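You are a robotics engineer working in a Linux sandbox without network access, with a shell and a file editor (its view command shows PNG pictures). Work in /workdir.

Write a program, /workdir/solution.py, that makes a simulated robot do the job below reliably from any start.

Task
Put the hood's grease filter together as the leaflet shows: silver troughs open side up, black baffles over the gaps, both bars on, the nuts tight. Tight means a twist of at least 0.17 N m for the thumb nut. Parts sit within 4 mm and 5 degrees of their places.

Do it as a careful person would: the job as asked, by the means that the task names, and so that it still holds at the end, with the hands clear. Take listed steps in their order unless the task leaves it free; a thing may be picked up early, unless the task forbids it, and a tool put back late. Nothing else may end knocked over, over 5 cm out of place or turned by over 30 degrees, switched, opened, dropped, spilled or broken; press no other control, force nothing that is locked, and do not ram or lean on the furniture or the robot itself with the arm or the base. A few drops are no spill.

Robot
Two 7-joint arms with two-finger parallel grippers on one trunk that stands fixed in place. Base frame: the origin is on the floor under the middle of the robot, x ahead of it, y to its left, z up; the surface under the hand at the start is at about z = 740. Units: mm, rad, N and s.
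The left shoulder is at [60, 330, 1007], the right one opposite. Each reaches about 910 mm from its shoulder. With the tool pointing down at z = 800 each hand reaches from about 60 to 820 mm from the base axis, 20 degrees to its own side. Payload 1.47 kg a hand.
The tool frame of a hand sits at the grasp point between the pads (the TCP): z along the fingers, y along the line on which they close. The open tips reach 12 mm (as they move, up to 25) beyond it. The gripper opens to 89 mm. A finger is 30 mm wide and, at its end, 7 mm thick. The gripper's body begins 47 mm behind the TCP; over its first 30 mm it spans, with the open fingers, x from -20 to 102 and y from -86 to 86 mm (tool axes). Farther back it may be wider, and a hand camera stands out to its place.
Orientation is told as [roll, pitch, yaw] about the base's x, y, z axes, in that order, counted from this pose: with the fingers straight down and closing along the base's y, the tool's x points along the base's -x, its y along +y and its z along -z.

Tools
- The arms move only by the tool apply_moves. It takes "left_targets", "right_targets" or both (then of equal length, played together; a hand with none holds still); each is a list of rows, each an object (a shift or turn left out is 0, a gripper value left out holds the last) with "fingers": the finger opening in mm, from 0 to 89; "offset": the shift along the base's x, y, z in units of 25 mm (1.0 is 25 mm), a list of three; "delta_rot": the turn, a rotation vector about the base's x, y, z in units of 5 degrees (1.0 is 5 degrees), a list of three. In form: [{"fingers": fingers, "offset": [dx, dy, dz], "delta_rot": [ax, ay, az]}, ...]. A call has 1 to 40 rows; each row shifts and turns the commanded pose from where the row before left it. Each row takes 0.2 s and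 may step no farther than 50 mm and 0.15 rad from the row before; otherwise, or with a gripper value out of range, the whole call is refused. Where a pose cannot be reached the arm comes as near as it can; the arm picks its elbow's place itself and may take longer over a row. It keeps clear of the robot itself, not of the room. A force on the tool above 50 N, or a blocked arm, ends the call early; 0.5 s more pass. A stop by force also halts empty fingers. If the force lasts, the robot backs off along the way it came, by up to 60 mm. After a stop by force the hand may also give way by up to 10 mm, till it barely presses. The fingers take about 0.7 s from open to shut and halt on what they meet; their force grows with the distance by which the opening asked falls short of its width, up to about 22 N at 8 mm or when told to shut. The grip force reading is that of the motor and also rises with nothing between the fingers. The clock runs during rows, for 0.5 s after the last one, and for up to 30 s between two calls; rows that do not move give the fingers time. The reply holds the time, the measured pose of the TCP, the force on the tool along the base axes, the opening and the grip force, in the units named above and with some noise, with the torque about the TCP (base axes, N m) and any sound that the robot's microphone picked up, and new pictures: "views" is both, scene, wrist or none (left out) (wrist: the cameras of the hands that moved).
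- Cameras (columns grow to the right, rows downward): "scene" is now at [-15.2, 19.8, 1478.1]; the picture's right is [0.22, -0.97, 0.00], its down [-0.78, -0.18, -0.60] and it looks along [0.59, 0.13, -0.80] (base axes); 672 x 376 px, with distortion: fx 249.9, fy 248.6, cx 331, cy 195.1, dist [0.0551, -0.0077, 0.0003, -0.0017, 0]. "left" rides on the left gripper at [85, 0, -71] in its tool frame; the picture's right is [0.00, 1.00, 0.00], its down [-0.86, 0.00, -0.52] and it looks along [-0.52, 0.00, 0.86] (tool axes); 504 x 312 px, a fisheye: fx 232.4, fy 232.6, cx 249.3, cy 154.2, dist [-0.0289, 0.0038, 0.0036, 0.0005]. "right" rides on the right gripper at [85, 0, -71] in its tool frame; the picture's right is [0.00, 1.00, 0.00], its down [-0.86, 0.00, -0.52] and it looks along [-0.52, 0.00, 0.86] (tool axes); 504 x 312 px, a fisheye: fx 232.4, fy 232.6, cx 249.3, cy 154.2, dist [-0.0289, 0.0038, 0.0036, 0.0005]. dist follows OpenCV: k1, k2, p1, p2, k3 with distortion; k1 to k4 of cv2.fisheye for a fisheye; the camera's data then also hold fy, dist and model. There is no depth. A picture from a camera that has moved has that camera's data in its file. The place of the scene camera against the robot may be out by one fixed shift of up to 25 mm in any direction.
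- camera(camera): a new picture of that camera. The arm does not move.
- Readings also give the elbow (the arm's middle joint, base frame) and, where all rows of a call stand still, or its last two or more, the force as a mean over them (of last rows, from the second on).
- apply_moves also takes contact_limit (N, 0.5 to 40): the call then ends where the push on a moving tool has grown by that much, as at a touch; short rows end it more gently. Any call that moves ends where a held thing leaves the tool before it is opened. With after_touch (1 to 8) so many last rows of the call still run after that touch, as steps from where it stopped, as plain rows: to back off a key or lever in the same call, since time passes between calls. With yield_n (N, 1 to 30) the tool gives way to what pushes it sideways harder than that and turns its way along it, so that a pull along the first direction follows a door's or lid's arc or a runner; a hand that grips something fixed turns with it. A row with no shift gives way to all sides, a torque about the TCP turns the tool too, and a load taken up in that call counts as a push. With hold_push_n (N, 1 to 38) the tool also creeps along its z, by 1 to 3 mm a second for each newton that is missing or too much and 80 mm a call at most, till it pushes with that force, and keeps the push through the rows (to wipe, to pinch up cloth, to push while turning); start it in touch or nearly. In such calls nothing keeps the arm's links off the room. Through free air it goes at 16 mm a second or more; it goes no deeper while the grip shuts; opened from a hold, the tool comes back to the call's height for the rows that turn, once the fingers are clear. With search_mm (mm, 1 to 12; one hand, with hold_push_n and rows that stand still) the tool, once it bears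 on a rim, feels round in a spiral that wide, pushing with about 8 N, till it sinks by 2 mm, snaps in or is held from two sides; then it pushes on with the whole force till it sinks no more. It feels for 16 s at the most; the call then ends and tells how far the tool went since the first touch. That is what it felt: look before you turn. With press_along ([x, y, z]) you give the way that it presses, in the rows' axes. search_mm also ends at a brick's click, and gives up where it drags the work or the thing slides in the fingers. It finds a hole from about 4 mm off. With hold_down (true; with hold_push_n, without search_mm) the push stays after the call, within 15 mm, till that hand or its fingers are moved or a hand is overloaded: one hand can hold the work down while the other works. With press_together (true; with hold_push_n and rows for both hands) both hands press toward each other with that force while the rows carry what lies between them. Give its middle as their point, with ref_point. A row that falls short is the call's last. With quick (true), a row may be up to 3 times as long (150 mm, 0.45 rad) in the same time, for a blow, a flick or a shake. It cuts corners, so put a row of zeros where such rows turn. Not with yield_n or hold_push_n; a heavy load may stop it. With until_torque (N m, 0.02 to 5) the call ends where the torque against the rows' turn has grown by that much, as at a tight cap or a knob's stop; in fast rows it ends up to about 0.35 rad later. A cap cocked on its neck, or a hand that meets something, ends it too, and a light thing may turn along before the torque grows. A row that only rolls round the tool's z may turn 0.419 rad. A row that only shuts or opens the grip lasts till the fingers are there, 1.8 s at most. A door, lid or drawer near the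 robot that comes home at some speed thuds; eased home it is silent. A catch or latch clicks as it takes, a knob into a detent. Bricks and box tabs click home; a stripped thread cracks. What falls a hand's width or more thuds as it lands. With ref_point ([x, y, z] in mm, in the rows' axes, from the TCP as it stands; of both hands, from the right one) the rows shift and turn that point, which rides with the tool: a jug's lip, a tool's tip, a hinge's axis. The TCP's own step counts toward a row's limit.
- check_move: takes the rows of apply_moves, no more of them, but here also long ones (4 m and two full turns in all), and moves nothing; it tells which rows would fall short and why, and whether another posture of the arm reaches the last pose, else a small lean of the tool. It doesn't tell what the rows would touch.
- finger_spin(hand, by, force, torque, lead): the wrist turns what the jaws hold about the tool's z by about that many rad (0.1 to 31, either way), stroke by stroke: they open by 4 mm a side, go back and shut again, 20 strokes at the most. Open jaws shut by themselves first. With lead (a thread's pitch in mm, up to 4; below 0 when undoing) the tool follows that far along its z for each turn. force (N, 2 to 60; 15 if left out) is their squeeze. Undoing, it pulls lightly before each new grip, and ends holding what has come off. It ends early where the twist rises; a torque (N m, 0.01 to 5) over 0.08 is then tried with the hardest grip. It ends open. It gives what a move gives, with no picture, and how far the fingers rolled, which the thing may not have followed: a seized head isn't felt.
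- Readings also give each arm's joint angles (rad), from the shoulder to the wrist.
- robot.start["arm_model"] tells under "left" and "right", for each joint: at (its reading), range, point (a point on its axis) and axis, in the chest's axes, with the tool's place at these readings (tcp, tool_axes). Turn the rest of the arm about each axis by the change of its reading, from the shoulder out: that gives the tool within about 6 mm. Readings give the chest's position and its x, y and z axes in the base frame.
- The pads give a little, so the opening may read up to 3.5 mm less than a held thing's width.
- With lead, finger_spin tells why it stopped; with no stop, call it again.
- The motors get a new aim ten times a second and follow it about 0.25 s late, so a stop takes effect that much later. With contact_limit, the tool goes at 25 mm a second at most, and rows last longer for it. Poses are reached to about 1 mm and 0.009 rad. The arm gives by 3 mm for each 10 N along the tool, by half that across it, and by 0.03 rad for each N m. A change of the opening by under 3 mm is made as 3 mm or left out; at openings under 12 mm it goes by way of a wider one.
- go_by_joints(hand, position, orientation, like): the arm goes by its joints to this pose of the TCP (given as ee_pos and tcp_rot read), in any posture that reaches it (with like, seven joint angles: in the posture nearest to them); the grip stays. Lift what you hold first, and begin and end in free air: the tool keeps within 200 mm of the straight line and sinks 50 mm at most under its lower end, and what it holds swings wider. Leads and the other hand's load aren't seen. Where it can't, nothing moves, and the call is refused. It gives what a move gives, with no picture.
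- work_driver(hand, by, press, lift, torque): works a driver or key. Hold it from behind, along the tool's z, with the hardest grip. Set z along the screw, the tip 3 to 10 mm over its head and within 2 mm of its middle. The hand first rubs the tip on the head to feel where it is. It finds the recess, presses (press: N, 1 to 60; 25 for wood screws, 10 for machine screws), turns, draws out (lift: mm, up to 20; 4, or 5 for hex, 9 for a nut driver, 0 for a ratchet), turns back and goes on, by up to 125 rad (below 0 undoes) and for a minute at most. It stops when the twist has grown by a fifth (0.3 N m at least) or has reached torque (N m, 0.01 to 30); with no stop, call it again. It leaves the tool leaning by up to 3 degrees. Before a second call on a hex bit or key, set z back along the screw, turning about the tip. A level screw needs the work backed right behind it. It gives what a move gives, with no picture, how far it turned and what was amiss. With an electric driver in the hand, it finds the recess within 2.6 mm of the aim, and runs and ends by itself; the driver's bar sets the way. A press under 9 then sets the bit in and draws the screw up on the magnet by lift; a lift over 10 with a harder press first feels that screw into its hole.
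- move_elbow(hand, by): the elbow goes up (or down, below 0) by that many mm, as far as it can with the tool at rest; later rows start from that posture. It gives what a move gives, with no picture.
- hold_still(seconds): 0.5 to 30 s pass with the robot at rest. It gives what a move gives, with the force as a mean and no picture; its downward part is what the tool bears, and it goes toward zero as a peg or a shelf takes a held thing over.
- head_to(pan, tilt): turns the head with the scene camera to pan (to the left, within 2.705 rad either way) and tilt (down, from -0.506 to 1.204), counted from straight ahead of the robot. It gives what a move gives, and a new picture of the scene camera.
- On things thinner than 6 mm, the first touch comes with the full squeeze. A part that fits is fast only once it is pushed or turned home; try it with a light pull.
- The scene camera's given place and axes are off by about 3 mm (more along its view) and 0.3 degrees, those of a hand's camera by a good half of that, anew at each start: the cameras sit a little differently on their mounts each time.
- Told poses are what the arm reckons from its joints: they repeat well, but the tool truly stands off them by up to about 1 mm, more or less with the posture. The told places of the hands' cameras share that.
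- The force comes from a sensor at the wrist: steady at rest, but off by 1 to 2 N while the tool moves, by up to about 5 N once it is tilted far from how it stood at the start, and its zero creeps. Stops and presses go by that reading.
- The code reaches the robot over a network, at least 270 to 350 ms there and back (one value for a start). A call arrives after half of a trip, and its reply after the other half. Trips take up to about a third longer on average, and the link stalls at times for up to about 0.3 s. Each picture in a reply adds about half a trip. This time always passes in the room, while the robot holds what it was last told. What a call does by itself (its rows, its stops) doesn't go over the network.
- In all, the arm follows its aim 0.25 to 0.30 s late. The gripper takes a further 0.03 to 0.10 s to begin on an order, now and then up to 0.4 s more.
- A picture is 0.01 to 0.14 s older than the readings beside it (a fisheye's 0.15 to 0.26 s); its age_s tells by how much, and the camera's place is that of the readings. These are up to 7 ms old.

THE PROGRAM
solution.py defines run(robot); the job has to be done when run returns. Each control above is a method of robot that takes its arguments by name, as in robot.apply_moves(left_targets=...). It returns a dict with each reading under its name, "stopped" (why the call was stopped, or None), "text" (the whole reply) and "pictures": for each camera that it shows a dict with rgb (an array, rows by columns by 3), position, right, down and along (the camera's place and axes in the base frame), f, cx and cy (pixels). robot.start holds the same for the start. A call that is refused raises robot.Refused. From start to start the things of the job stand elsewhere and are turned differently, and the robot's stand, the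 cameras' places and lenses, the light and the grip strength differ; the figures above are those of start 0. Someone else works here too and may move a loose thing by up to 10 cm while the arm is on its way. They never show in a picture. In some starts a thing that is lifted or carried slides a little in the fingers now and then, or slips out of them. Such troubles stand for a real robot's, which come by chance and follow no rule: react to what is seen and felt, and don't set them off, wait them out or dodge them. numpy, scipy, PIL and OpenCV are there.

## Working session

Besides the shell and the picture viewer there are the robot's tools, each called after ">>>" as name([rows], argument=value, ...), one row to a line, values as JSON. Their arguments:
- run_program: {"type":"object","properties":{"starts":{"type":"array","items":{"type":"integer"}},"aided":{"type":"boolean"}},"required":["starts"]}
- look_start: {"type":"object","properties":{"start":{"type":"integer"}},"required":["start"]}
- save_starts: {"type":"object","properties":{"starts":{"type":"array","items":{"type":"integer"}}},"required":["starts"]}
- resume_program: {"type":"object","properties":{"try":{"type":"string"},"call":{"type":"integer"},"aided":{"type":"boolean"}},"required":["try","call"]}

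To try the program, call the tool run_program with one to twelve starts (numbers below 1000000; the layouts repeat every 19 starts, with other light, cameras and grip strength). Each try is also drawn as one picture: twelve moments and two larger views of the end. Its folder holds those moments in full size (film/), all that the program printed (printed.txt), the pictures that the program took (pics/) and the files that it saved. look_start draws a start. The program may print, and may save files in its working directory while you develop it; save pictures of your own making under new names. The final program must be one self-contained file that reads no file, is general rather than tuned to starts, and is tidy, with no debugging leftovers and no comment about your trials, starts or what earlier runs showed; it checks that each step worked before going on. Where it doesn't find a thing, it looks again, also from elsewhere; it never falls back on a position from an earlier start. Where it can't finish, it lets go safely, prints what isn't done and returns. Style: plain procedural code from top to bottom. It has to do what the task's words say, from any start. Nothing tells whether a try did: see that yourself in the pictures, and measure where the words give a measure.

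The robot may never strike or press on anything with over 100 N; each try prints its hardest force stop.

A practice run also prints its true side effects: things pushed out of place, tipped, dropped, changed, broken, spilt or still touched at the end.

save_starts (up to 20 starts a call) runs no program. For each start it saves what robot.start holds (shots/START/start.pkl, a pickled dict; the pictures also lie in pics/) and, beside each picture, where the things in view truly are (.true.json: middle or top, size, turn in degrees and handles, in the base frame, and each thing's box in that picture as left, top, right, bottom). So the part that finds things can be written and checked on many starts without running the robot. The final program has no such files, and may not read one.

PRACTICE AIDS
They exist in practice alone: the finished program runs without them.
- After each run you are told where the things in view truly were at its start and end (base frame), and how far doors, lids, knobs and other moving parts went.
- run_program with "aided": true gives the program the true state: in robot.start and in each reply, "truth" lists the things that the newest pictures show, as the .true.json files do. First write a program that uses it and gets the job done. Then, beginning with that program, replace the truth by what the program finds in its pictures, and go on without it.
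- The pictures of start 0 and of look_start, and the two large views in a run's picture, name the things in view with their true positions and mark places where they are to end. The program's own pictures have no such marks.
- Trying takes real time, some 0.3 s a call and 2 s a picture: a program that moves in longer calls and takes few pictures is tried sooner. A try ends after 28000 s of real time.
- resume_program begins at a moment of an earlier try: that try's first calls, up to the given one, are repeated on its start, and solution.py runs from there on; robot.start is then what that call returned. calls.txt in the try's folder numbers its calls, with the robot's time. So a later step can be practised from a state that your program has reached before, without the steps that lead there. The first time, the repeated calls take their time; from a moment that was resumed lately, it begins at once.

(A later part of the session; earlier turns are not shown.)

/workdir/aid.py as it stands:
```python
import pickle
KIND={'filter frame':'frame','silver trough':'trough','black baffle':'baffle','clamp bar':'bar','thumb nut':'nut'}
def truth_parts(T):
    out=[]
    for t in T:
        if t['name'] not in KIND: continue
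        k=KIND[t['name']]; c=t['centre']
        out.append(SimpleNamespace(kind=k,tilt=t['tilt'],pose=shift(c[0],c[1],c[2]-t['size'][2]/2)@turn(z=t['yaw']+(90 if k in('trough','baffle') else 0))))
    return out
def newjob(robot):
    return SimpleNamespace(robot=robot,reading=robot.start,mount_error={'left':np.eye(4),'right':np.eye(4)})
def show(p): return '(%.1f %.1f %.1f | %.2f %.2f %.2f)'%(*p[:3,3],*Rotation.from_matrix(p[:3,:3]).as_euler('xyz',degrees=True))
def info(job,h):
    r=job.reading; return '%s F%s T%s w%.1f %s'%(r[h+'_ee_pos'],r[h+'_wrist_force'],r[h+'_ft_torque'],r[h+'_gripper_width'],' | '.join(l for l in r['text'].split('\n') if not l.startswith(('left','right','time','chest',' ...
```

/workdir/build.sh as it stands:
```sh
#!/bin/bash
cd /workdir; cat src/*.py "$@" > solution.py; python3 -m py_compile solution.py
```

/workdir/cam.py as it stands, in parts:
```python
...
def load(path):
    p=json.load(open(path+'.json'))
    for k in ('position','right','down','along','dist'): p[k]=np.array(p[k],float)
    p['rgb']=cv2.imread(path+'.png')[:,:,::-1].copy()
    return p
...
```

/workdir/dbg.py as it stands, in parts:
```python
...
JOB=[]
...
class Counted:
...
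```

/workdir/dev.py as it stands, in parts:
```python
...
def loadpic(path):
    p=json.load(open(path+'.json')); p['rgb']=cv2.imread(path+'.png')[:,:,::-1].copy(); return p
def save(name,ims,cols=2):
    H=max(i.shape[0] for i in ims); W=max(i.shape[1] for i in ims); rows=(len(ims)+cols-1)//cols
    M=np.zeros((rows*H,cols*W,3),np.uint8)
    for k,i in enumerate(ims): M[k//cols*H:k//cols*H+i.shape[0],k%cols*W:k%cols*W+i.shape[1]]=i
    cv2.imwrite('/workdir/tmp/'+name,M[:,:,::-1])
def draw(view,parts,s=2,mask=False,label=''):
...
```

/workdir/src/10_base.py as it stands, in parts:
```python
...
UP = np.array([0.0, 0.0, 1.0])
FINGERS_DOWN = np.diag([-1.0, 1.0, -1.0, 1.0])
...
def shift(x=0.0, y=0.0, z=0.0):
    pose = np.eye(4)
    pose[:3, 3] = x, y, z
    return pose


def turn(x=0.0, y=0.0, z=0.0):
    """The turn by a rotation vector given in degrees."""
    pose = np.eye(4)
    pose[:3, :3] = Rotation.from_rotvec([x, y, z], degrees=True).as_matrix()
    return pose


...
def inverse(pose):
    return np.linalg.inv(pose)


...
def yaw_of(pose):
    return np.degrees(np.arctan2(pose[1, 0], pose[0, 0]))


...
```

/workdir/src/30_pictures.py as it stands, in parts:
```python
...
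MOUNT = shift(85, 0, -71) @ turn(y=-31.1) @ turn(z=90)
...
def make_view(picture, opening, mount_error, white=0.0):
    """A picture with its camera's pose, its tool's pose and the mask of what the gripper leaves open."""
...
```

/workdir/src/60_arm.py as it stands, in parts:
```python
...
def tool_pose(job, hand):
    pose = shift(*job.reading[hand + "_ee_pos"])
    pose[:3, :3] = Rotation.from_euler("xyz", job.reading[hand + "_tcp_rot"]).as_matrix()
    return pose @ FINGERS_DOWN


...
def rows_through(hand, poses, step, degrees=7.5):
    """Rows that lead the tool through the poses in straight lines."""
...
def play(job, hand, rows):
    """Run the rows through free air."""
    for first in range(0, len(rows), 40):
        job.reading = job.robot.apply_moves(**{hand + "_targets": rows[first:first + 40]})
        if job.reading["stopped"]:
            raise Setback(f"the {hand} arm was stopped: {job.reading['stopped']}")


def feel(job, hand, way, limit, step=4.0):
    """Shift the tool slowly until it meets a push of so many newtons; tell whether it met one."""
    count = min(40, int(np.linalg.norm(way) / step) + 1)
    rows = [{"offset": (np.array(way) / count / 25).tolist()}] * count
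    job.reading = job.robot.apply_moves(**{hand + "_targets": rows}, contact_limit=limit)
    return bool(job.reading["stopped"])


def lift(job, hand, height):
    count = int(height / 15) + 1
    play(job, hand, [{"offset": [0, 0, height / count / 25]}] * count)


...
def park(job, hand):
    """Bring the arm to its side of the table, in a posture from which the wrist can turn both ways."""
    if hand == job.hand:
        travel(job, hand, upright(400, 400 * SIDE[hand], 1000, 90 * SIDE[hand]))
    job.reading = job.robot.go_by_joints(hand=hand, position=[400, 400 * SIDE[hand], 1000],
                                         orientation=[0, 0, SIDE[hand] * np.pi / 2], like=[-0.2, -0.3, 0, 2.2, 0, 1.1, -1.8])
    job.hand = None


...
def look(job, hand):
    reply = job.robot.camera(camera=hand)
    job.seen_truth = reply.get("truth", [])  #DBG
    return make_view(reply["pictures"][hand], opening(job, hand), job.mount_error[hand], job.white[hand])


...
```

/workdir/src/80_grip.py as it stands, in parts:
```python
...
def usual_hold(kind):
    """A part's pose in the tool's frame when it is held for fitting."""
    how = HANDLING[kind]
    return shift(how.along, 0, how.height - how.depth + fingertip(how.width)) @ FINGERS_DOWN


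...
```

```bash
cd /workdir && grep -v "aim\|shut\|down" runs/019_start6/log.txt | sed 's/stopped in row.*//; s/F\[.*T\[[^]]*\]//' | awk '$1>480' | cut -c1-150 | tail -150
```

```text
 524   709    grip (728.0 305.4 776.8 | -5.22 0.32 92.83) w30/43 room 5.0 shallow 0.0 exact 0 cost -7.5 seen 0.74 0.6
 546   738 examine left trough (431.5 37.9 739.3 | 3.89 -0.75 89.76) 0.72 err[ 0.   0.8 -0.8] t0
 549   741    grip (433.5 22.5 769.1 | 3.89 -0.75 89.76) w30/43 room 5.0 shallow 2.4 exact 0 cost -6.3 seen 0.80 0.1
 567   764 examine left trough (431.7 40.3 739.2 | 3.40 -1.03 90.52) 0.72 err[ 0.1  0.2 -0.8] t0
 570   767    grip (433.6 24.8 769.0 | 3.40 -1.03 90.52) w30/43 room 5.0 shallow 2.4 exact 0 cost -6.3 seen 0.80 0.6
 586   788 examine left trough (431.6 38.9 739.4 | 3.34 -0.86 90.18) 0.71 err[ 0.1  0.8 -0.6] t0
 589   791    grip (433.3 23.5 768.0 | 3.34 -0.86 90.18) w30/43 room 5.0 shallow 1.2 exact 0 cost -6.9 seen 0.81 0.7
 605   813 examine left trough (431.3 38.5 739.4 | 4.16 -0.85 90.15) 0.72 err[-0.1  0.3 -0.6] t0
 608   815    grip (433.5 23.0 769.2 | 4.16 -0.85 90.15) w30/43 room 5.0 shallow 2.4 exact 0 cost -6.3 seen 0.80 0.9
 626   838 examine left trough (431.2 37.6 738.6 | 2.17 -1.47 90.45) 0.70 err[ 0.5  0.4 -1.4] t0
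 629   841    grip (431.6 22.8 767.7 | 0.00 -0.00 90.33) w30/43 room 5.0 shallow 0.0 exact 1 cost -10.5 seen 0.77 0.2
 642   856    hold (-15.2 -0.1 28.7 | -0.02 -1.23 0.54) 0.68
 642   856    frame (591.7 39.1 739.7 | -0.00 0.01 89.57) 0.75 err[ 0.7  1.1 -0.3] t0
 647   863    laid -0.3 [605.3, -57.8, 772.3]  w30.0 
 651   868    seat trough 0 (0.4 -0.3 -0.1 | -0.53 -0.10 -0.08) 0.84
 655   874    frame (591.4 38.5 739.9 | 0.00 0.00 89.59) 0.78 err[ 0.4  0.5 -0.1] t0
 655   874    seat trough 0 (-0.7 -1.2 0.6 | -1.17 0.15 0.44) 0.75
 655   874    seat trough 1 (-0.3 -0.0 1.1 | 1.09 -0.13 0.20) 0.70
 655   874    seat trough 2 (0.0 -0.5 0.2 | 0.22 -0.06 0.08) 0.76
 655   874    seat trough 3 (0.5 1.0 0.9 | 0.88 0.04 0.11) 0.72
 655   874    seat trough 4 (-0.2 0.2 0.3 | 0.20 -0.05 0.16) 0.73
 663   886 examine right baffle (550.8 -235.9 746.3 | -1.01 0.48 94.43) 0.74 err[-0.3 -0.9 -1.7] t0
 666   888    grip (549.6 -220.5 775.6 | 0.00 0.00 -85.70) w31/44 room 5.0 shallow 0.0 exact 1 cost -10.5 seen 0.82 0.6
 679   904    hold (-15.6 -0.0 30.7 | -0.00 0.13 -0.07) 0.91
 679   904    frame (591.0 37.5 740.1 | 0.00 0.00 89.58) 0.79 err[ 0.  -0.5  0.1] t0
 682   909    laid -2.3 [605.6, -34.3, 778.5]  w31.3 
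 686   913    seat baffle 0 (-0.3 0.6 -1.4 | 0.81 -0.41 -0.23) 0.89
 692   921 examine right baffle (610.7 -231.2 747.4 | -1.01 0.11 94.62) 0.71 err[-0.4 -1.1 -0.6] t0
 695   924    grip (609.4 -216.0 775.6 | 0.00 0.00 -85.43) w31/44 room 5.0 shallow 0.0 exact 1 cost -10.5 seen 0.80 0.5
 706   938    hold (-15.5 0.0 28.9 | 0.00 0.52 0.37) 0.87
 706   938    frame (591.0 37.1 740.0 | -0.00 -0.00 89.53) 0.83 err[-0.  -0.9 -0. ] t0
 713   946    laid -1.9 [606.4, 13.9, 776.9]  w30.9 
 717   951    seat baffle 1 (-0.4 -0.4 -1.0 | 0.70 -0.37 0.04) 0.91
 723   960 examine right baffle (670.8 -226.3 746.4 | -1.43 0.33 94.56) 0.74 err[-0.4 -1.3 -1.6] t0
 726   962    grip (669.5 -210.9 775.6 | 0.00 0.00 -85.54) w31/44 room 5.0 shallow 0.0 exact 1 cost -10.5 seen 0.76 0.9
 737   977    hold (-15.6 0.1 29.7 | 0.01 0.50 0.25) 0.85
 737   977    frame (591.2 36.5 740.0 | -0.00 0.00 89.44) 0.83 err[ 0.2 -1.5  0. ] t0
 746   986    laid -0.6 [607.1, 61.2, 778.9]  w30.9 
 750   992    seat baffle 2 (0.1 -1.0 -1.0 | -0.50 -0.38 0.23) 0.80
 756   999 examine right baffle (730.2 -220.6 746.9 | -0.60 0.26 94.53) 0.76 err[-0.9  0.4 -1.1] t0
 759  1002    grip (728.9 -205.3 775.6 | 0.00 0.00 -85.53) w31/44 room 5.0 shallow 0.0 exact 1 cost -10.5 seen 0.74 1.1
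 766  1014    hold (-16.6 0.1 29.5 | 0.01 0.54 0.13) 0.86
 766  1014    frame (590.9 37.4 740.0 | -0.00 -0.00 89.58) 0.83 err[-0.1 -0.6 -0. ] t0
 775  1024    laid -1.2 [607.7, 109.9, 778.1]  w30.9 
 779  1028    seat baffle 3 (-0.6 -0.5 -1.0 | -0.65 -0.32 -0.02) 0.81
 783  1034    frame (590.8 37.4 739.9 | 0.00 -0.00 89.44) 0.80 err[-0.2 -0.6 -0.1] t0
 783  1034    seat baffle 0 (-0.1 0.8 -0.5 | -1.14 -0.04 -0.30) 0.71
 783  1034    seat baffle 1 (0.2 2.1 -0.1 | 0.23 -0.10 -0.09) 0.73
 783  1034    seat baffle 2 (-0.3 1.2 0.2 | -1.03 -0.20 0.09) 0.85
 783  1034    seat baffle 3 (-0.4 -0.1 -0.1 | 0.54 -0.25 0.51) 0.71
 791  1047 examine left bar (606.2 452.7 748.8 | -0.96 -0.43 2.67) 0.83 err[0.1 0.9 0.8] t0
 794  1049    grip (606.2 452.9 780.6 | 0.00 0.00 -177.25) w12/24 room 2.5 shallow 0.0 exact 1 cost -6.8 seen 0.88 0.5
 801  1061    hold (-1.1 -0.1 32.8 | 0.00 0.44 0.00) 0.84
 801  1061    frame (591.6 38.7 740.0 | -0.00 0.00 89.57) 0.86 err[ 0.6  0.7 -0. ] t0
 808  1068    laid 14.1 [676.2, 35.2, 810.9]  w12.0 
 811  1071    hold (-0.8 -0.1 32.8 | 0.01 0.39 0.03) 0.88
 811  1071    frame (591.5 38.6 740.0 | -0.00 0.00 89.62) 0.84 err[0.5 0.6 0. ] t0
 820  1080    laid 13.8 [675.9, 36.3, 810.6]  w12.0 
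 823  1082    hold (-0.7 -0.1 32.7 | 0.02 0.44 0.04) 0.89
 823  1082    frame (591.4 38.4 739.9 | -0.00 0.00 89.57) 0.84 err[ 0.4  0.4 -0.1] t0
 832  1092    laid 0.3 [676.5, 36.8, 796.9]  w12.0 
 836  1096    seat bar 0 (0.4 -0.9 0.3 | -0.24 -0.01 0.16) 0.79
 844  1109 examine right bar (626.3 -367.6 748.5 | 0.23 -0.07 4.47) 0.83 err[-0.7 -0.6  0.5] t0
 847  1111    grip (626.2 -367.6 780.6 | -0.00 -0.00 -175.49) w12/24 room 2.5 shallow 0.0 exact 1 cost -6.8 seen 0.89 0.6
 860  1128    hold (-1.7 0.1 32.5 | 0.01 0.19 0.09) 0.82
 860  1128    frame (590.8 36.7 739.8 | 0.00 -0.00 89.51) 0.86 err[-0.2 -1.3 -0.2] t0
 869  1137    laid 14.2 [505.4, 39.6, 810.4]  w12.0 
 872  1141    hold (-1.8 0.1 32.4 | 0.01 0.24 0.06) 0.81
 872  1141    frame (591.0 36.8 739.8 | -0.00 0.00 89.56) 0.84 err[-0.  -1.2 -0.2] t0
 875  1145    laid 13.5 [505.7, 39.9, 809.8]  w12.0 
 878  1148    hold (-1.7 0.2 32.4 | 0.01 0.18 0.05) 0.81
 878  1148    frame (591.1 36.7 740.0 | -0.00 -0.00 89.43) 0.87 err[ 0.1 -1.3 -0. ] t0
 887  1157    laid 14.4 [506.1, 38.9, 810.8]  w12.0 
 890  1159    hold (-1.7 0.1 32.4 | 0.01 0.30 0.09) 0.79
 890  1159    frame (590.8 36.6 739.9 | -0.00 -0.00 89.48) 0.86 err[-0.2 -1.4 -0.1] t0
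 899  1168    laid 13.6 [505.4, 40.7, 809.8]  w12.0 
 902  1171    hold (-1.6 0.1 32.4 | 0.01 0.24 0.11) 0.83
 902  1171    frame (590.8 36.9 739.9 | -0.00 -0.00 89.48) 0.86 err[-0.2 -1.1 -0.1] t0
 911  1180    laid 13.2 [506.6, 38.9, 809.4]  w12.0 
 914  1182    hold (-1.6 0.1 32.3 | 0.01 0.33 0.07) 0.84
 914  1182    frame (590.9 36.8 740.1 | -0.00 -0.00 89.54) 0.84 err[-0.1 -1.2  0.1] t0
 923  1191    laid 14.0 [504.9, 38.7, 810.4]  w12.0 
 926  1194    hold (-1.5 0.2 32.3 | 0.02 0.28 0.08) 0.81
 926  1194    frame (590.9 36.9 739.8 | -0.00 -0.00 89.53) 0.87 err[-0.1 -1.1 -0.2] t0
 935  1203    laid 13.8 [505.4, 39.4, 809.9]  w12.0 
 938  1205    hold (-1.7 0.2 32.4 | 0.02 0.32 0.06) 0.80
 938  1205    frame (591.0 36.7 740.0 | -0.00 0.00 89.59) 0.84 err[ 0.  -1.3 -0. ] t0
 947  1214    laid 13.4 [506.0, 40.2, 809.8]  w12.0 
 950  1217    hold (-1.6 0.2 32.4 | 0.02 0.41 0.07) 0.80
 950  1217    frame (591.1 36.7 740.0 | -0.00 -0.00 89.58) 0.83 err[ 0.1 -1.3 -0. ] t0
 959  1227    laid -0.3 [505.4, 38.6, 796.0]  w12.0 
 963  1231    seat bar 1 (-0.7 0.5 0.3 | 0.22 -0.09 -0.32) 0.73
 967  1235    frame (591.4 37.5 740.2 | 0.00 -0.00 89.46) 0.74 err[ 0.4 -0.5  0.2] t0
 967  1235    seat bar 0 (-0.7 -1.5 -1.5 | -0.32 0.00 -0.13) 0.68
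 967  1235    seat bar 1 (0.2 0.7 0.9 | 0.36 -0.07 -0.26) 0.67
 973  1249 examine right nut (451.8 -270.1 752.2 | 179.27 89.36 0.22) 0.69 err[-0.7 -0.2  0.2] t90
 976  1258    grip (425.9 -270.5 768.6 | 0.00 55.00 -179.05) w25/38 room 5.0 shallow 2.4 exact 0 cost 0.1 seen 0.74 0.8
 992  1294 examine right nut (459.9 -322.3 745.7 | -3.18 44.20 -179.88) 0.89 err[-1.3  0.2  0. ] t46
 995  1301    grip (444.7 -323.6 771.0 | 0.00 25.00 -175.33) w25/38 room 5.0 shallow 0.0 exact 0 cost -5.7 seen 0.75 0.6
1017  1336 examine right nut (459.9 -199.4 748.2 | 2.39 -1.09 -0.02) 0.90 err[-0.2 -0.8  0.7] t0
1020  1340    grip (459.7 -199.9 777.9 | 0.00 0.00 -120.00) w25/38 room 5.0 shallow 0.0 exact 1 cost -10.5 seen 0.80 0.2
1029  1358    hold (-0.3 0.0 29.9 | 0.01 -0.21 -0.00) 0.83
1029  1358    frame (590.8 37.6 740.4 | 0.00 0.01 89.58) 0.69 err[-0.2 -0.4  0.4] t0
1038  1367    tap [3 0] 778.1 True [0.1, -0.8, 1.1]
1049  1377    tap [0. 0.] 775.2 True [0.3, -0.7, 1.1]
1050  1440    spin [674.6, -85.8, 803.2]  w37.6 fingers rolled: 20.071 | strokes: 7
1051  1500    spin [673.7, -86.0, 801.1]  w37.6 fingers rolled: 15.533 | strokes: 6
1052  1524    spin [673.8, -86.2, 801.1]  w37.6 fingers rolled: 2.321 | strokes: 3 | stopped: the twist at the wrist rose to the torque asked for
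1058  1537    frame (589.3 37.7 739.7 | 0.00 0.00 89.32) 0.77 err[-1.7 -0.3 -0.3] t0
1058  1537    seat nut 3 (0.2 -0.3 -0.4 | 1.13 -0.58 -0.01) 0.81
1064  1552 examine right nut (459.4 -144.4 747.9 | -0.97 -0.76 0.01) 0.90 err[-0.7 -1.3  0.4] t0
1067  1555    grip (459.3 -144.3 777.9 | 0.00 0.00 -60.00) w25/38 room 5.0 shallow 0.0 exact 1 cost -10.5 seen 0.72 0.3
1076  1575    hold (-0.9 0.1 29.7 | 0.05 -0.51 -0.00) 0.80
1076  1575    frame (591.0 37.0 740.0 | 0.00 -0.00 89.20) 0.65 err[ 0. -1. -0.] t0
1079  1580    tap [3 0] 777.4 True [0.7, -0.8, 0.6]
1084  1585    tap [0. 0.] 774.4 True [0.5, -0.9, 0.7]
1085  1647    spin [503.5, -84.4, 801.4]  w37.6 fingers rolled: 20.071 | strokes: 7
1086  1708    spin [503.6, -84.2, 799.6]  w37.6 fingers rolled: 15.708 | strokes: 6
1087  1732    spin [503.6, -83.9, 799.1]  w37.6 fingers rolled: 1.902 | strokes: 3 | stopped: the twist at the wrist rose to the torque asked for
1093  1745    frame (590.5 37.4 740.3 | 0.00 0.00 89.26) 0.72 err[-0.5 -0.6  0.3] t0
1093  1745    seat nut 2 (0.3 -0.3 0.3 | 0.20 -0.70 -0.00) 0.75
1099  1760 examine right nut (434.1 -37.0 739.8 | 0.57 8.47 -120.13) 0.93 err[-0.6 -0.9  0.2] t0
1102  1765    grip (433.1 -38.3 769.9 | 0.00 0.00 -150.00) w25/38 room 5.0 shallow 0.0 exact 1 cost -10.5 seen 0.78 0.3
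1111  1782    hold (-0.7 0.0 29.7 | 0.02 -0.51 -0.00) 0.85
1111  1782    frame (590.4 36.9 740.0 | 0.00 0.00 89.36) 0.68 err[-0.6 -1.1 -0. ] t0
1118  1790    tap [3 0] 778.1 True [0.2, -1.1, 1.2]
1129  1799    tap [0. 0.] 774.9 True [0.2, -0.7, -0.2]
1130  1862    spin [505.5, 161.2, 802.6]  w37.6 fingers rolled: 19.373 | strokes: 7
1131  1922    spin [506.5, 160.3, 800.9]  w37.6 fingers rolled: 15.708 | strokes: 6
1132  1946    spin [507.0, 161.1, 801.0]  w37.6 fingers rolled: 2.321 | strokes: 3 | stopped: the twist at the wrist rose to the torque asked for
1138  1960    frame (590.6 36.2 740.0 | 0.00 0.00 89.37) 0.72 err[-0.4 -1.8 -0. ] t0
1138  1960    seat nut 0 (-0.6 -0.4 -0.4 | -0.26 0.59 -0.00) 0.74
1146  1980 examine left nut (431.8 39.0 739.7 | -3.60 1.18 -0.03) 0.92 err[-0.1  0.5  0.2] t0
1149  1984    grip (432.0 39.7 769.9 | 0.00 0.00 60.00) w25/38 room 5.0 shallow 0.0 exact 1 cost -10.5 seen 0.83 0.3
1160  2005    hold (-1.5 -0.1 29.4 | -0.02 -1.82 0.00) 0.85
1160  2005    frame (590.9 37.9 740.0 | -0.00 -0.00 89.38) 0.75 err[-0.1 -0.1  0. ] t0
1163  2010    tap [3 0] 776.9 True [0.0, -2.0, 0.3]
1170  2017    tap [0. 0.] 777.2 True [-0.5, -1.9, 0.6]
1175  2022    tap [-0.8  0. ] 777.0 True [-0.1, -2.1, 0.4]
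1184  2030    tap [0.8 0. ] 774.1 True [-0.1, -1.9, 0.4]
1185  2091    spin [675.5, 159.8, 802.2]  w38.0 fingers rolled: 17.628 | strokes: 7
1186  2151    spin [677.0, 158.7, 801.3]  w37.6 fingers rolled: 15.533 | strokes: 6
1187  2185    spin [676.0, 158.1, 801.1]  w37.6 fingers rolled: 4.939 | strokes: 4 | stopped: the twist at the wrist rose to the torque asked for
1193  2196    frame (589.4 36.8 740.1 | 0.00 0.00 89.41) 0.77 err[-0.6  0.8  0.1] t0
1193  2196    seat nut 1 (-0.2 -0.6 -0.3 | 0.12 -0.57 -0.00) 0.86
1197  2201    frame (590.0 37.2 739.6 | -0.00 0.00 89.38) 0.81 err[ 0.   1.2 -0.4] t0
1197  2201    seat nut 0 (-0.0 0.2 -0.3 | -0.19 0.12 -0.00) 0.84
1197  2201    seat nut 1 (0.3 -1.1 -0.5 | -0.12 0.18 -0.00) 0.77
1197  2201    seat nut 2 (0.2 0.5 -0.6 | -0.61 -0.13 0.00) 0.79
1197  2201    seat nut 3 (0.7 -0.2 0.1 | 1.18 -0.63 -0.01) 0.90
```

```bash
cd /workdir && ls runs/019_start6/pics | sed -n '1,4p;560,566p'; ls runs/019_start6/pics | wc -l; grep -n "^ 8[5-7][0-9]" runs/019_start6/log.txt | cut -c1-120 | head; grep -c camera runs/019_start6/calls.txt; sed -n '856,864p' runs/019_start6/calls.txt; du -sh runs; df -h . | tail -1
```

```text
000_left.json
000_left.png
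000_right.json
000_right.png
621_left.png
623_left.json
623_left.png
634_left.json
634_left.png
636_left.json
636_left.png
832
235: 855  1118    aim 3 (-0.8 0.7 -0.3 | -0.07 0.00 -0.00)
236: 857  1122    shut [626.2, -366.6, 779.7] F[0.4, -0.8, 0.6] T[0.07, 0.02, -0.01] w12.0 
237: 860  1128    hold (-1.7 0.1 32.5 | 0.01 0.19 0.09) 0.82
238: 860  1128    frame (590.8 36.7 739.8 | 0.00 -0.00 89.51) 0.86 err[-0.2 -1.3 -0.2] t0
239: 868  1135    aim 3 (0.4 -0.1 -0.1 | -0.04 -0.28 0.04)
240: 869  1137    laid 14.2 [505.4, 39.6, 810.4] F[0.5, -0.7, -0.3] T[0.07, 0.03, -0.02] w12.0 stopped in row 4 (right h
241: 872  1141    hold (-1.8 0.1 32.4 | 0.01 0.24 0.06) 0.81
242: 872  1141    frame (591.0 36.8 739.8 | -0.00 0.00 89.56) 0.84 err[-0.  -1.2 -0.2] t0
243: 874  1143    aim 0 (-0.3 0.1 -0.3 | -0.32 -0.02 0.07)
244: 875  1145    laid 13.5 [505.7, 39.9, 809.8] F[0.4, -0.3, 1.5] T[-0.16, 0.07, -0.01] w12.0 stopped in row 4 (right h
413
856 1120.5 s apply_moves
857 1122.4 s apply_moves
858 1123.8 s apply_moves
859 1127.8 s apply_moves
860 1128.1 s camera
861 1130.2 s apply_moves
862 1130.5 s camera
863 1131.7 s apply_moves
864 1132.0 s camera
515M	runs
/dev/vda        252G  2.0G   80G   3% /
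```

```bash
cd /workdir && grep " aim " runs/019_start6/log.txt | awk '{print $4}' | sort | uniq -c; grep " aim 3" runs/019_start6/log.txt | cut -c12-90 | head -40 | paste - - ; cat >> dev.py <<'E'
import re
def P6(s):
    v=[float(x) for x in re.findall(r'-?\d+\.?\d*',s)]; p=shift(*v[:3]); p[:3,:3]=Rotation.from_euler('xyz',v[3:6],degrees=True).as_matrix(); return p
def mounts(run):
    return {l.split()[3]:P6(l[l.index('('):l.index(')')]) for l in open('/workdir/runs/%s/log.txt'%run) if ' cal ' in l}
def rv(run,n,w):
    f=glob.glob('/workdir/runs/%s/pics/%03d_*.png'%(run,n))[0][:-4]; return make_view(loadpic(f),w,mounts(run)[f.split('_')[-1]])
E
cat > t3.py <<'E'
exec(open('dev.py').read())
v=rv('019_start6',860,12); hold=P6('-1.7 0.1 32.5 0.01 0.19 0.09')@FINGERS_DOWN; fr=P6('590.8 36.7 739.8 0.00 -0.00 89.51')
v2=rv('019_start6',868,12)
a=draw(v,[('bar',v.tool@hold),('frame',fr)],3); b=draw(v2,[('bar',v2.tool@hold),('frame',fr)],3)
save('m.png',[a[350:,300:1250],b[450:,300:1250]],1)
E
python3 t3.py
```

```text
     27 0
      9 1
      9 2
     25 3
   aim 3 (-0.6 -0.4 0.7 | 0.18 0.08 0.49)	   aim 3 (0.8 -0.2 0.2 | -0.37 -0.31 0.32)
   aim 3 (0.3 0.4 0.5 | -0.07 0.00 -0.16)	   aim 3 (0.6 -0.6 -0.2 | 0.03 0.05 -0.03)
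   aim 3 (-0.7 0.0 0.5 | -0.05 -0.28 -0.32)	   aim 3 (0.5 0.4 -0.1 | 0.19 0.03 -0.02)
   aim 3 (-0.4 0.6 -0.0 | 0.10 0.06 0.02)	   aim 3 (-0.2 -0.2 0.4 | 0.32 0.32 0.08)
   aim 3 (0.1 -0.1 0.5 | -0.40 -0.44 0.31)	   aim 3 (0.7 -0.0 -0.3 | 0.02 -0.07 0.02)
   aim 3 (0.1 -0.2 -0.4 | -0.06 0.04 0.22)	   aim 3 (0.2 -0.3 -0.1 | 0.02 -0.11 0.19)
   aim 3 (-0.8 0.7 -0.3 | -0.07 0.00 -0.00)	   aim 3 (0.4 -0.1 -0.1 | -0.04 -0.28 0.04)
   aim 3 (0.3 0.9 0.7 | 0.42 -0.15 -0.30)	   aim 3 (0.2 -0.1 0.5 | 0.42 -0.08 -0.43)
   aim 3 (1.1 0.5 -0.2 | -0.02 -0.26 0.10)	   aim 3 (0.6 -0.2 -0.2 | 0.01 -0.24 0.03)
   aim 3 (0.1 -0.2 -0.0 | 0.09 0.07 -0.11)	   aim 3 (-0.2 0.9 -0.1 | 0.05 -0.29 0.09)
   aim 3 (-0.3 -0.9 0.5 | 0.03 0.06 -0.26)	   aim 3 (0.4 0.0 -0.2 | -0.08 -0.00 0.26)
   aim 3 (0.1 0.3 0.1 | -0.11 0.13 -0.04)	   aim 3 (0.6 0.3 0.8 | 0.38 0.15 -0.03)
   aim 3 (0.2 0.6 0.8 | 0.12 -0.36 -0.11)	Traceback (most recent call last):
  File "/workdir/t3.py", line 2, in <module>
    v=rv('019_start6',860,12); hold=P6('-1.7 0.1 32.5 0.01 0.19 0.09')@FINGERS_DOWN; fr=P6('590.8 36.7 739.8 0.00 -0.00 89.51')
  File "<string>", line 46, in rv
IndexError: list index out of range
```

View /workdir/tmp/m.png

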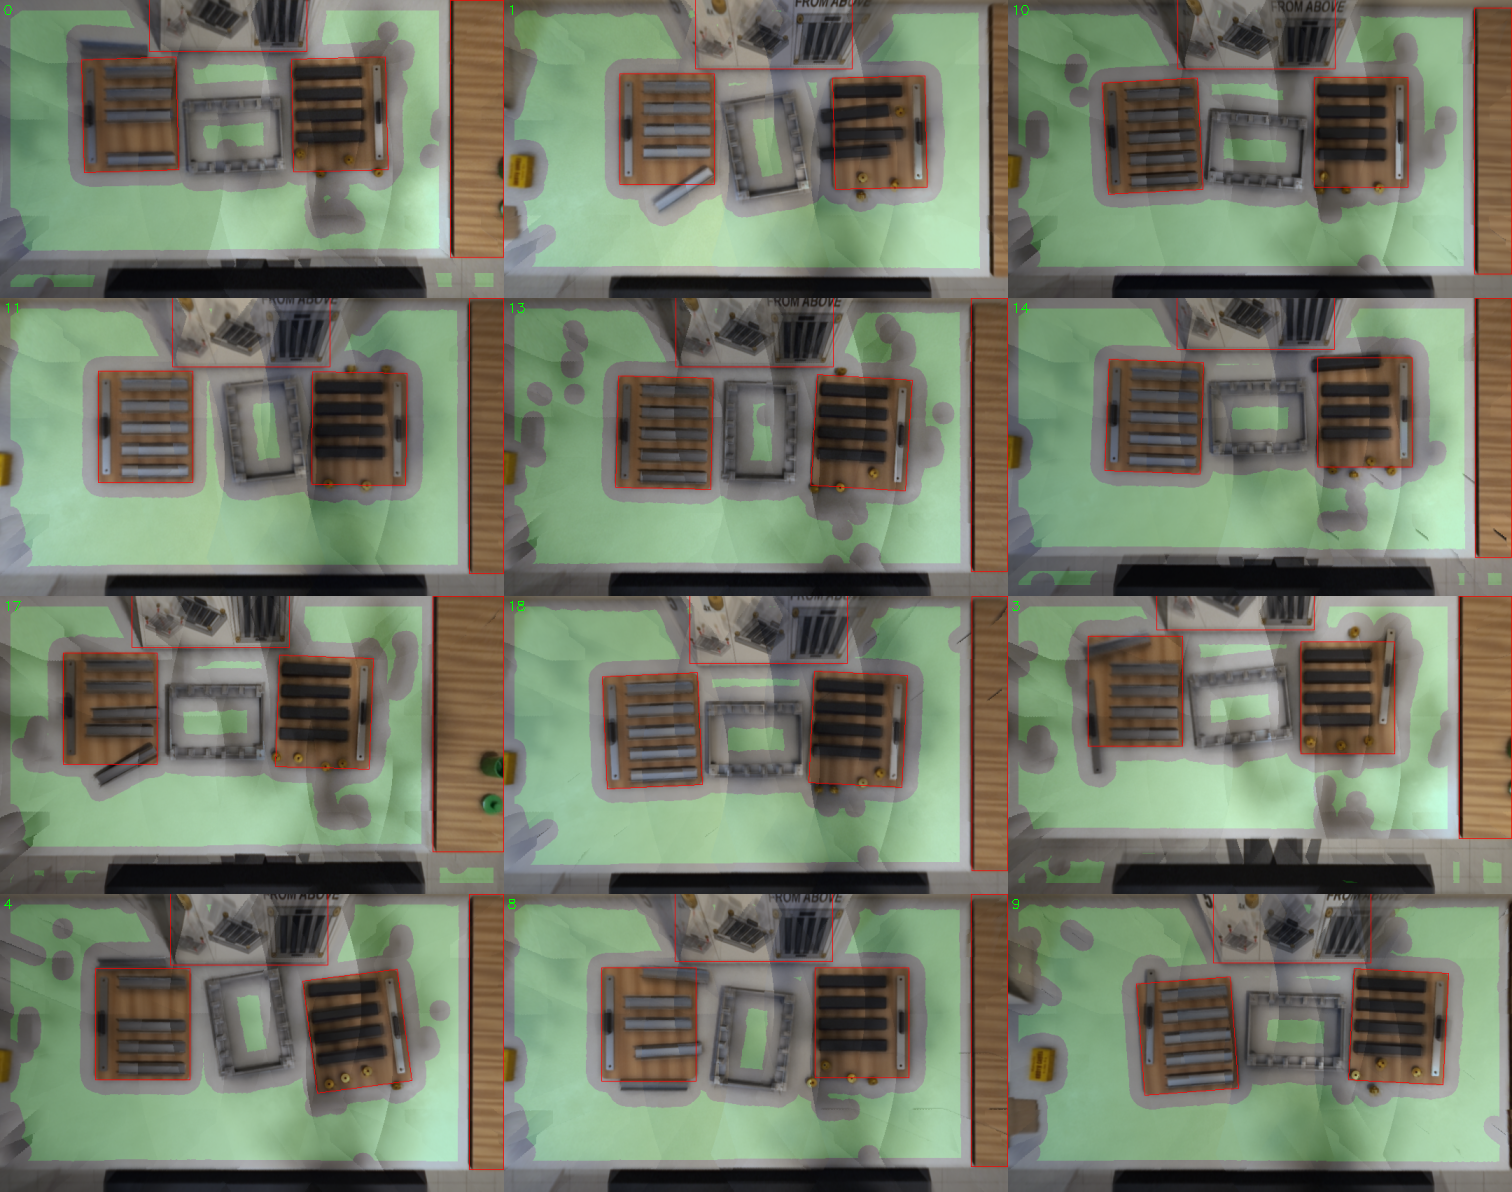

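```bash
cd /workdir && cat >> dev.py <<'E'
def picmap(run):
    calls=[int(l.split()[0]) for l in open('/workdir/runs/%s/calls.txt'%run) if l.split()[3]=='camera']
    files=sorted((f[:-4] for f in glob.glob('/workdir/runs/%s/pics/*.png'%run) if '/000_' not in f),key=lambda f:int(f.split('/')[-1].split('_')[0]))
    return dict(zip(calls,files))
def rv(run,n,w):
    f=picmap(run)[n]; return make_view(loadpic(f),w,mounts(run).get(f.split('_')[-1],np.eye(4)))
E
python3 t3.py; cat > t4.py <<'E'
exec(open('dev.py').read())
M=picmap('019_start6')
def tool(n):
    p=json.load(open(M[n]+'.json')); t=np.eye(4); t[:3]=np.stack([p[k] for k in ("right","down","along","position")],1); t[:3,:3]=Rotation.from_matrix(t[:3,:3]).as_matrix(); return t@inverse(MOUNT)@shift(z=25)@FINGERS_DOWN
for l in open('runs/019_start6/log.txt'):
    if ' aim 3' in l and int(l.split()[0])>780:
        n=int(l.split()[0]); goal=tool(n)@inverse(P6(l[l.index('('):]))
        print(n,'  '.join('%5.1f%5.1f%5.1f|%5.1f'%(*(tool(k)-goal)[:3,3],yaw_of(inverse(goal)@tool(k))) for k in range(n-6,n+1,2)))
E
python3 t4.py
```

```text
819   0.2  0.3 -0.9|  0.2    0.2 -0.7  0.3|  0.2    0.1  0.2  0.1| -0.3    0.2  0.1 -0.4|  0.2
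831   0.5  0.0  0.4|  0.2    0.4  0.2 -0.4|  0.2   -0.5  0.2  0.4| -0.3    0.3  0.2 -0.1|  0.2
855   1.1  0.7 -0.7|  0.0    1.9 -0.5 -0.4| -0.0    2.1  0.9 -0.5|  0.0    0.9 -0.6 -0.3|  0.0
868  -0.4  0.0 -0.0|  0.0   -0.4  0.2 -0.0|  0.0    1.0 -0.5  0.4|  0.0   -0.1 -0.4 -0.1|  0.0
886   0.3  0.1  0.2|  0.2    0.3  0.2 -0.5| -0.3   -0.5 -0.2 -0.2|  0.2    0.9 -0.3  0.7| -0.3
898   0.6  0.5  0.5|  0.1    0.8  0.0 -0.0|  0.1   -0.6 -0.3 -0.1|  0.1   -0.1 -0.2  0.5| -0.4
910   0.7  0.3  0.8|  0.1   -0.8  0.1 -0.5|  0.1    0.2  0.4  0.0|  0.1    0.5 -1.1 -0.2|  0.1
922  -0.3  0.4 -0.4| -0.5    0.9  0.2  0.2|  0.0   -0.3  0.4  0.1|  0.0   -0.2 -0.6 -0.2|  0.0
934  -0.6  0.3 -0.6|  0.2    0.7 -0.0  0.8| -0.1   -0.4 -0.1 -0.9| -0.1   -0.2 -0.1  0.0| -0.1
946  -0.6  0.6  0.3|  0.1    0.8 -0.4 -0.0|  0.1   -0.4 -0.6  0.7| -0.4    0.9  0.2 -0.1|  0.1
958   0.3 -0.7  0.4| -0.3    0.2  0.4 -0.3|  0.3    0.2  0.3 -0.2|  0.2   -0.9  0.3  0.5| -0.3
1003   0.2 -0.2 -0.0|  0.7    0.1 -0.2  0.1|  0.7   -1.2  0.4 -1.3|  0.7   -0.3 -0.0 -0.4|  0.3
1037  -0.4  0.1 -0.3|  0.1   -0.3  0.2 -0.1|  0.2    0.4 -0.1  0.6| -0.0    0.3 -0.1  0.1| -0.0
1048   0.0 -0.6 -0.2| -0.1    0.1  0.3  0.3| -0.1   -0.1  0.3 -0.4| -0.1    0.3 -0.6  0.8| -0.0
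1128  -0.9 -0.2  0.1| -0.1    0.4  0.0 -0.2| -0.1    0.3  0.0 -0.2| -0.1    0.6 -0.2  0.8| -0.1
```

View /workdir/tmp/m.png

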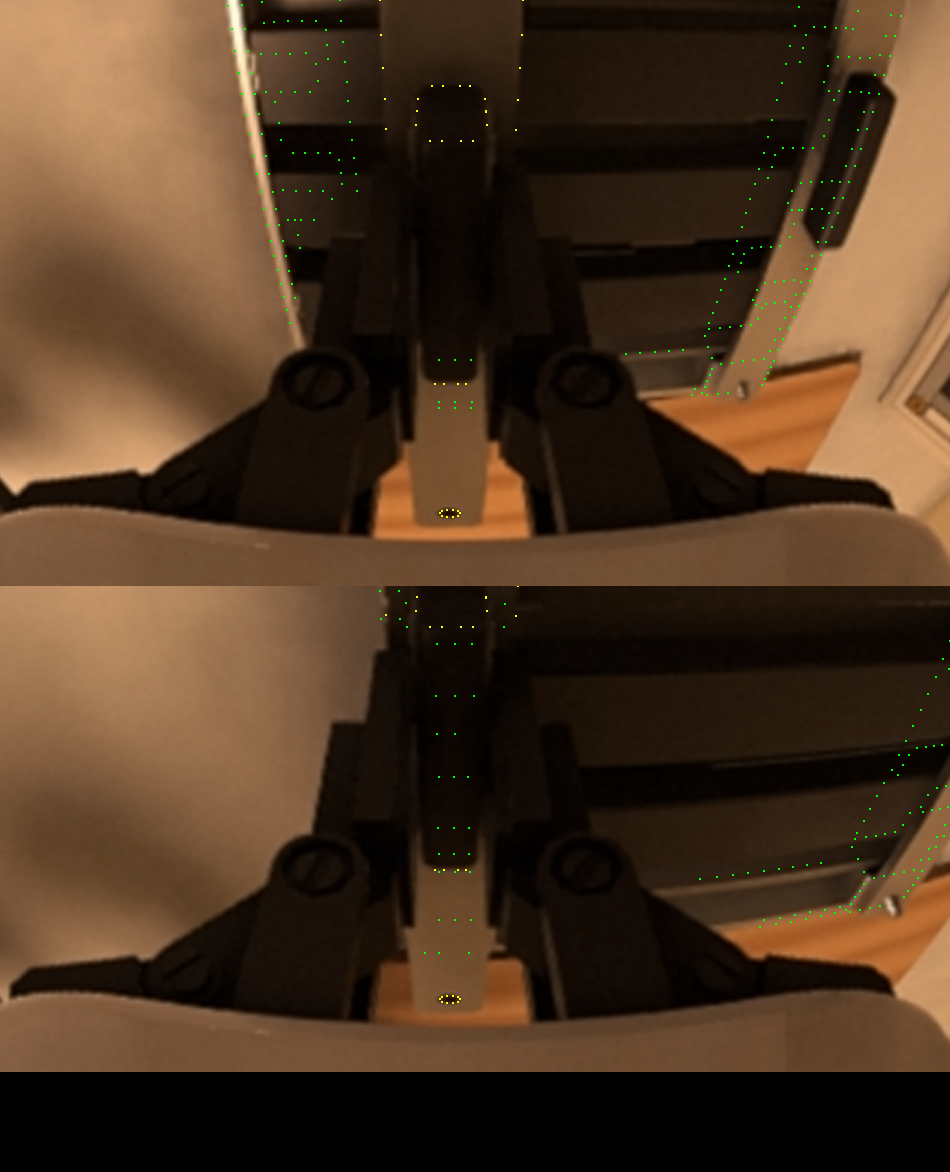

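```bash
cd /workdir && cat > exp9.py <<'E'
def stir(job,hand,push,radius,count=36,yaw=0.0,per=9):
    k=np.arange(count+1); r=radius*np.minimum(k/(count-6),(count-k)/4).clip(0,1); p=r*np.exp(2j*np.pi*k/per); a=yaw*np.sin(2*np.pi*k/12)
    rows=[{'offset':[d.real/25,d.imag/25,0],'delta_rot':[0,0,float(b)/5]} for d,b in zip(np.diff(p),np.diff(a))]
    job.reading=job.robot.apply_moves(**{hand+'_targets':rows},hold_push_n=push)
def run(robot):
    job=newjob(robot); job.white={'left':0,'right':0}; h='right'; job.hand=h; JOB.append(job); job.robot=Counted(robot)
    def fr():
        v=look(job,h); return [(t['centre'],t['yaw']) for t in job.seen_truth if t['name']=='filter frame']
    rs=np.random.default_rng(1); z0=tool_pose(job,h)[2,3]
    base=shift(505.5,38.6,z0+5)@turn(z=yaw_of(tool_pose(job,h)@FINGERS_DOWN))@FINGERS_DOWN
    for push,rad,yaw in [(2,2,0),(3,2,0),(3,2,0.4),(2,2,0.4)]:
      for k in range(4):
        d=rs.uniform(-1.3,1.3,2); y=rs.uniform(-.35,.35)
        lift(job,h,z0+5-tool_pose(job,h)[2,3]); play(job,h,rows_through(h,[tool_pose(job,h),shift(*d)@base@turn(z=y)],10))
        feel(job,h,-23*UP,3,step=3); a=z0-tool_pose(job,h)[2,3]
        if a<5: stir(job,h,push,rad,yaw=yaw)
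        b=z0-tool_pose(job,h)[2,3]
        print(push,rad,yaw,d.round(1),'%.1f'%y,'sunk %.1f -> %.1f'%(a,b),job.reading['right_wrist_force'],job.reading['stopped'] and job.reading['stopped'][:25],fr())
        if b>5: base=shift(*(tool_pose(job,h)-base)[:2,3])@base
E
./build.sh aid.py dbg.py exp9.py
```

```text
(no output)
```

>>> resume_program(try="019_start6", call=869, aided=true)

```text
start 6: the program ran to its end; ended at 1278 s after 72 calls; force stops 0; side effects: filter bar1 is still touched; picture: runs/020_start6/film.png
truly, at the start (base frame, mm): filter frame middle [591.0, 38.0, 759.0], turned -91.0 degrees; silver trough middle [488.0, 308.0, 756.0], turned 3.0 degrees; silver trough middle [548.0, 311.0, 756.0], turned 3.0 degrees; silver trough middle [608.0, 314.0, 756.0], turned 3.0 degrees; silver trough middle [667.0, 317.0, 756.0], turned 3.0 degrees; silver trough middle [727.0, 320.0, 756.0], turned 3.0 degrees; black baffle middle [551.0, -235.0, 755.0], turned 5.0 degrees; black baffle middle [611.0, -230.0, 755.0], turned 5.0 degrees; black baffle middle [671.0, -225.0, 755.0], turned 5.0 degrees; black baffle middle [731.0, -221.0, 755.0], turned 5.0 degrees; clamp bar middle [606.0, 452.0, 759.0], turned 3.0 degrees; clamp bar middle [627.0, -367.0, 759.0], turned 5.0 degrees; thumb nut middle [460.0, -143.0, 755.0], turned -66.0 degrees; thumb nut middle [460.0, -199.0, 755.0], turned -37.0 degrees; thumb nut middle [445.0, -270.0, 752.0], turned 92.0 degrees; thumb nut middle [456.0, -323.0, 751.0], turned 84.0 degrees
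truly, at the end (base frame, mm): filter frame middle [592.0, 38.0, 759.0], turned -90.0 degrees; silver trough middle [593.0, 134.0, 752.0], turned 90.0 degrees; silver trough middle [592.0, 86.0, 752.0], turned 90.0 degrees; silver trough middle [592.0, 38.0, 752.0], turned 90.0 degrees; silver trough middle [592.0, -10.0, 752.0], turned 90.0 degrees; silver trough middle [592.0, -58.0, 752.0], turned 90.0 degrees; black baffle middle [592.0, -35.0, 757.0], turned -90.0 degrees; black baffle middle [592.0, 12.0, 757.0], turned -90.0 degrees; black baffle middle [593.0, 60.0, 757.0], turned -90.0 degrees; black baffle middle [592.0, 110.0, 757.0], turned -90.0 degrees; clamp bar middle [677.0, 37.0, 775.0], turned -90.0 degrees; clamp bar middle [507.0, 37.0, 777.0], turned 90.0 degrees; thumb nut middle [460.0, -143.0, 755.0], turned -66.0 degrees; thumb nut middle [460.0, -199.0, 755.0], turned -37.0 degrees; thumb nut middle [445.0, -270.0, 752.0], turned 92.0 degrees; thumb nut middle [456.0, -323.0, 751.0], turned 84.0 degrees
2 2 0 [0.  1.2] -0.2 sunk 0.4 -> 6.6 [1.4, -2.6, -0.1] None [([591.0, 39.0, 759.0], -90.0)]
2 2 0 [ 1.2 -0.5] -0.1 sunk 1.5 -> 14.5 [-0.9, -0.5, 0.4] None [([592.0, 39.0, 759.0], -90.0)]
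2 2 0 [ 0.9 -0.2] 0.0 sunk 1.2 -> 2.8 [-2.2, 0.0, 1.1] None [([592.0, 39.0, 759.0], -90.0)]
2 2 0 [-1.2  0.7] 0.0 sunk 14.4 -> 14.4 [0.5, -0.6, 0.8] stopped in row 8 (right h [([592.0, 39.0, 759.0], -90.0)]
3 2 0 [-0.4  0.7] -0.1 sunk 0.6 -> 9.8 [1.5, -1.9, -0.1] None [([591.0, 39.0, 759.0], -90.0)]
3 2 0 [-0.1 -1. ] -0.1 sunk 14.6 -> 14.6 [0.1, -0.3, 1.9] stopped in row 8 (right h [([591.0, 39.0, 759.0], -90.0)]
3 2 0 [-0.8 -0.6] 0.2 sunk 2.2 -> 14.5 [0.1, -1.1, 3.3] None [([591.0, 38.0, 759.0], -90.0)]
3 2 0 [-0.6 -0. ] 0.3 sunk 14.1 -> 14.1 [0.4, -0.7, -0.1] stopped in row 8 (right h [([591.0, 38.0, 759.0], -90.0)]
3 2 0.4 [1.2 0.6] 0.0 sunk 0.5 -> 9.6 [-1.1, -0.4, -0.1] None [([592.0, 38.0, 759.0], -90.0)]
3 2 0.4 [-0.6 -0.9] 0.3 sunk 14.9 -> 14.9 [-0.1, -0.6, 0.9] stopped in row 8 (right h [([592.0, 38.0, 759.0], -90.0)]
3 2 0.4 [ 0. -1.] 0.1 sunk 8.5 -> 8.5 [0.3, 0.0, 0.0] stopped in row 7 (right h [([592.0, 38.0, 759.0], -90.0)]
3 2 0.4 [0.7 0.3] 0.3 sunk 0.8 -> 14.6 [-1.9, -2.3, 3.1] None [([592.0, 38.0, 759.0], -90.0)]
2 2 0.4 [-1.2  0.1] -0.0 sunk 14.8 -> 14.8 [0.3, -0.7, 0.4] stopped in row 8 (right h [([592.0, 38.0, 759.0], -90.0)]
2 2 0.4 [-1.1  0.4] 0.2 sunk 14.7 -> 14.7 [0.6, -0.4, 1.0] stopped in row 8 (right h [([592.0, 38.0, 759.0], -90.0)]
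2 2 0.4 [ 0.2 -0.6] 0.2 sunk 14.7 -> 14.7 [0.4, -0.4, 0.4] stopped in row 8 (right h [([592.0, 38.0, 759.0], -90.0)]
2 2 0.4 [0. 0.] 0.2 sunk 2.5 -> 13.0 [0.2, 0.6, -0.4] None [([592.0, 38.0, 759.0], -90.0)]
```

```bash
cd /workdir && cat > t3.py <<'E'
exec(open('dev.py').read())
v=rv('019_start6',54,30); hold=P6('-15.3 -0.3 28.8 -0.04 -1.68 0.56')@FINGERS_DOWN; h0=usual_hold('trough')
def br(v): v.rgb=(255*(v.rgb/255.)**0.6).astype(np.uint8); return v
br(v); a=draw(v,[('trough',v.tool@hold)],4); b=draw(v,[('trough',v.tool@h0)],4)
v2=br(rv('019_start6',860,12)); hold=P6('-1.7 0.1 32.5 0.01 0.19 0.09')@FINGERS_DOWN; fr=P6('590.8 36.7 739.8 0.00 -0.00 89.51')
c=draw(v2,[('bar',v2.tool@hold),('frame',fr)],4)
save('m.png',[a[:900,780:1220],b[:900,780:1220],c[:900,500:1220]],3)
im=cv2.imread('tmp/m.png'); cv2.imwrite('tmp/m.png',np.hstack([im[:,:440],im[:,720:1160],im[:,1440:]]))
E
python3 t3.py
```

```text
(no output)
```

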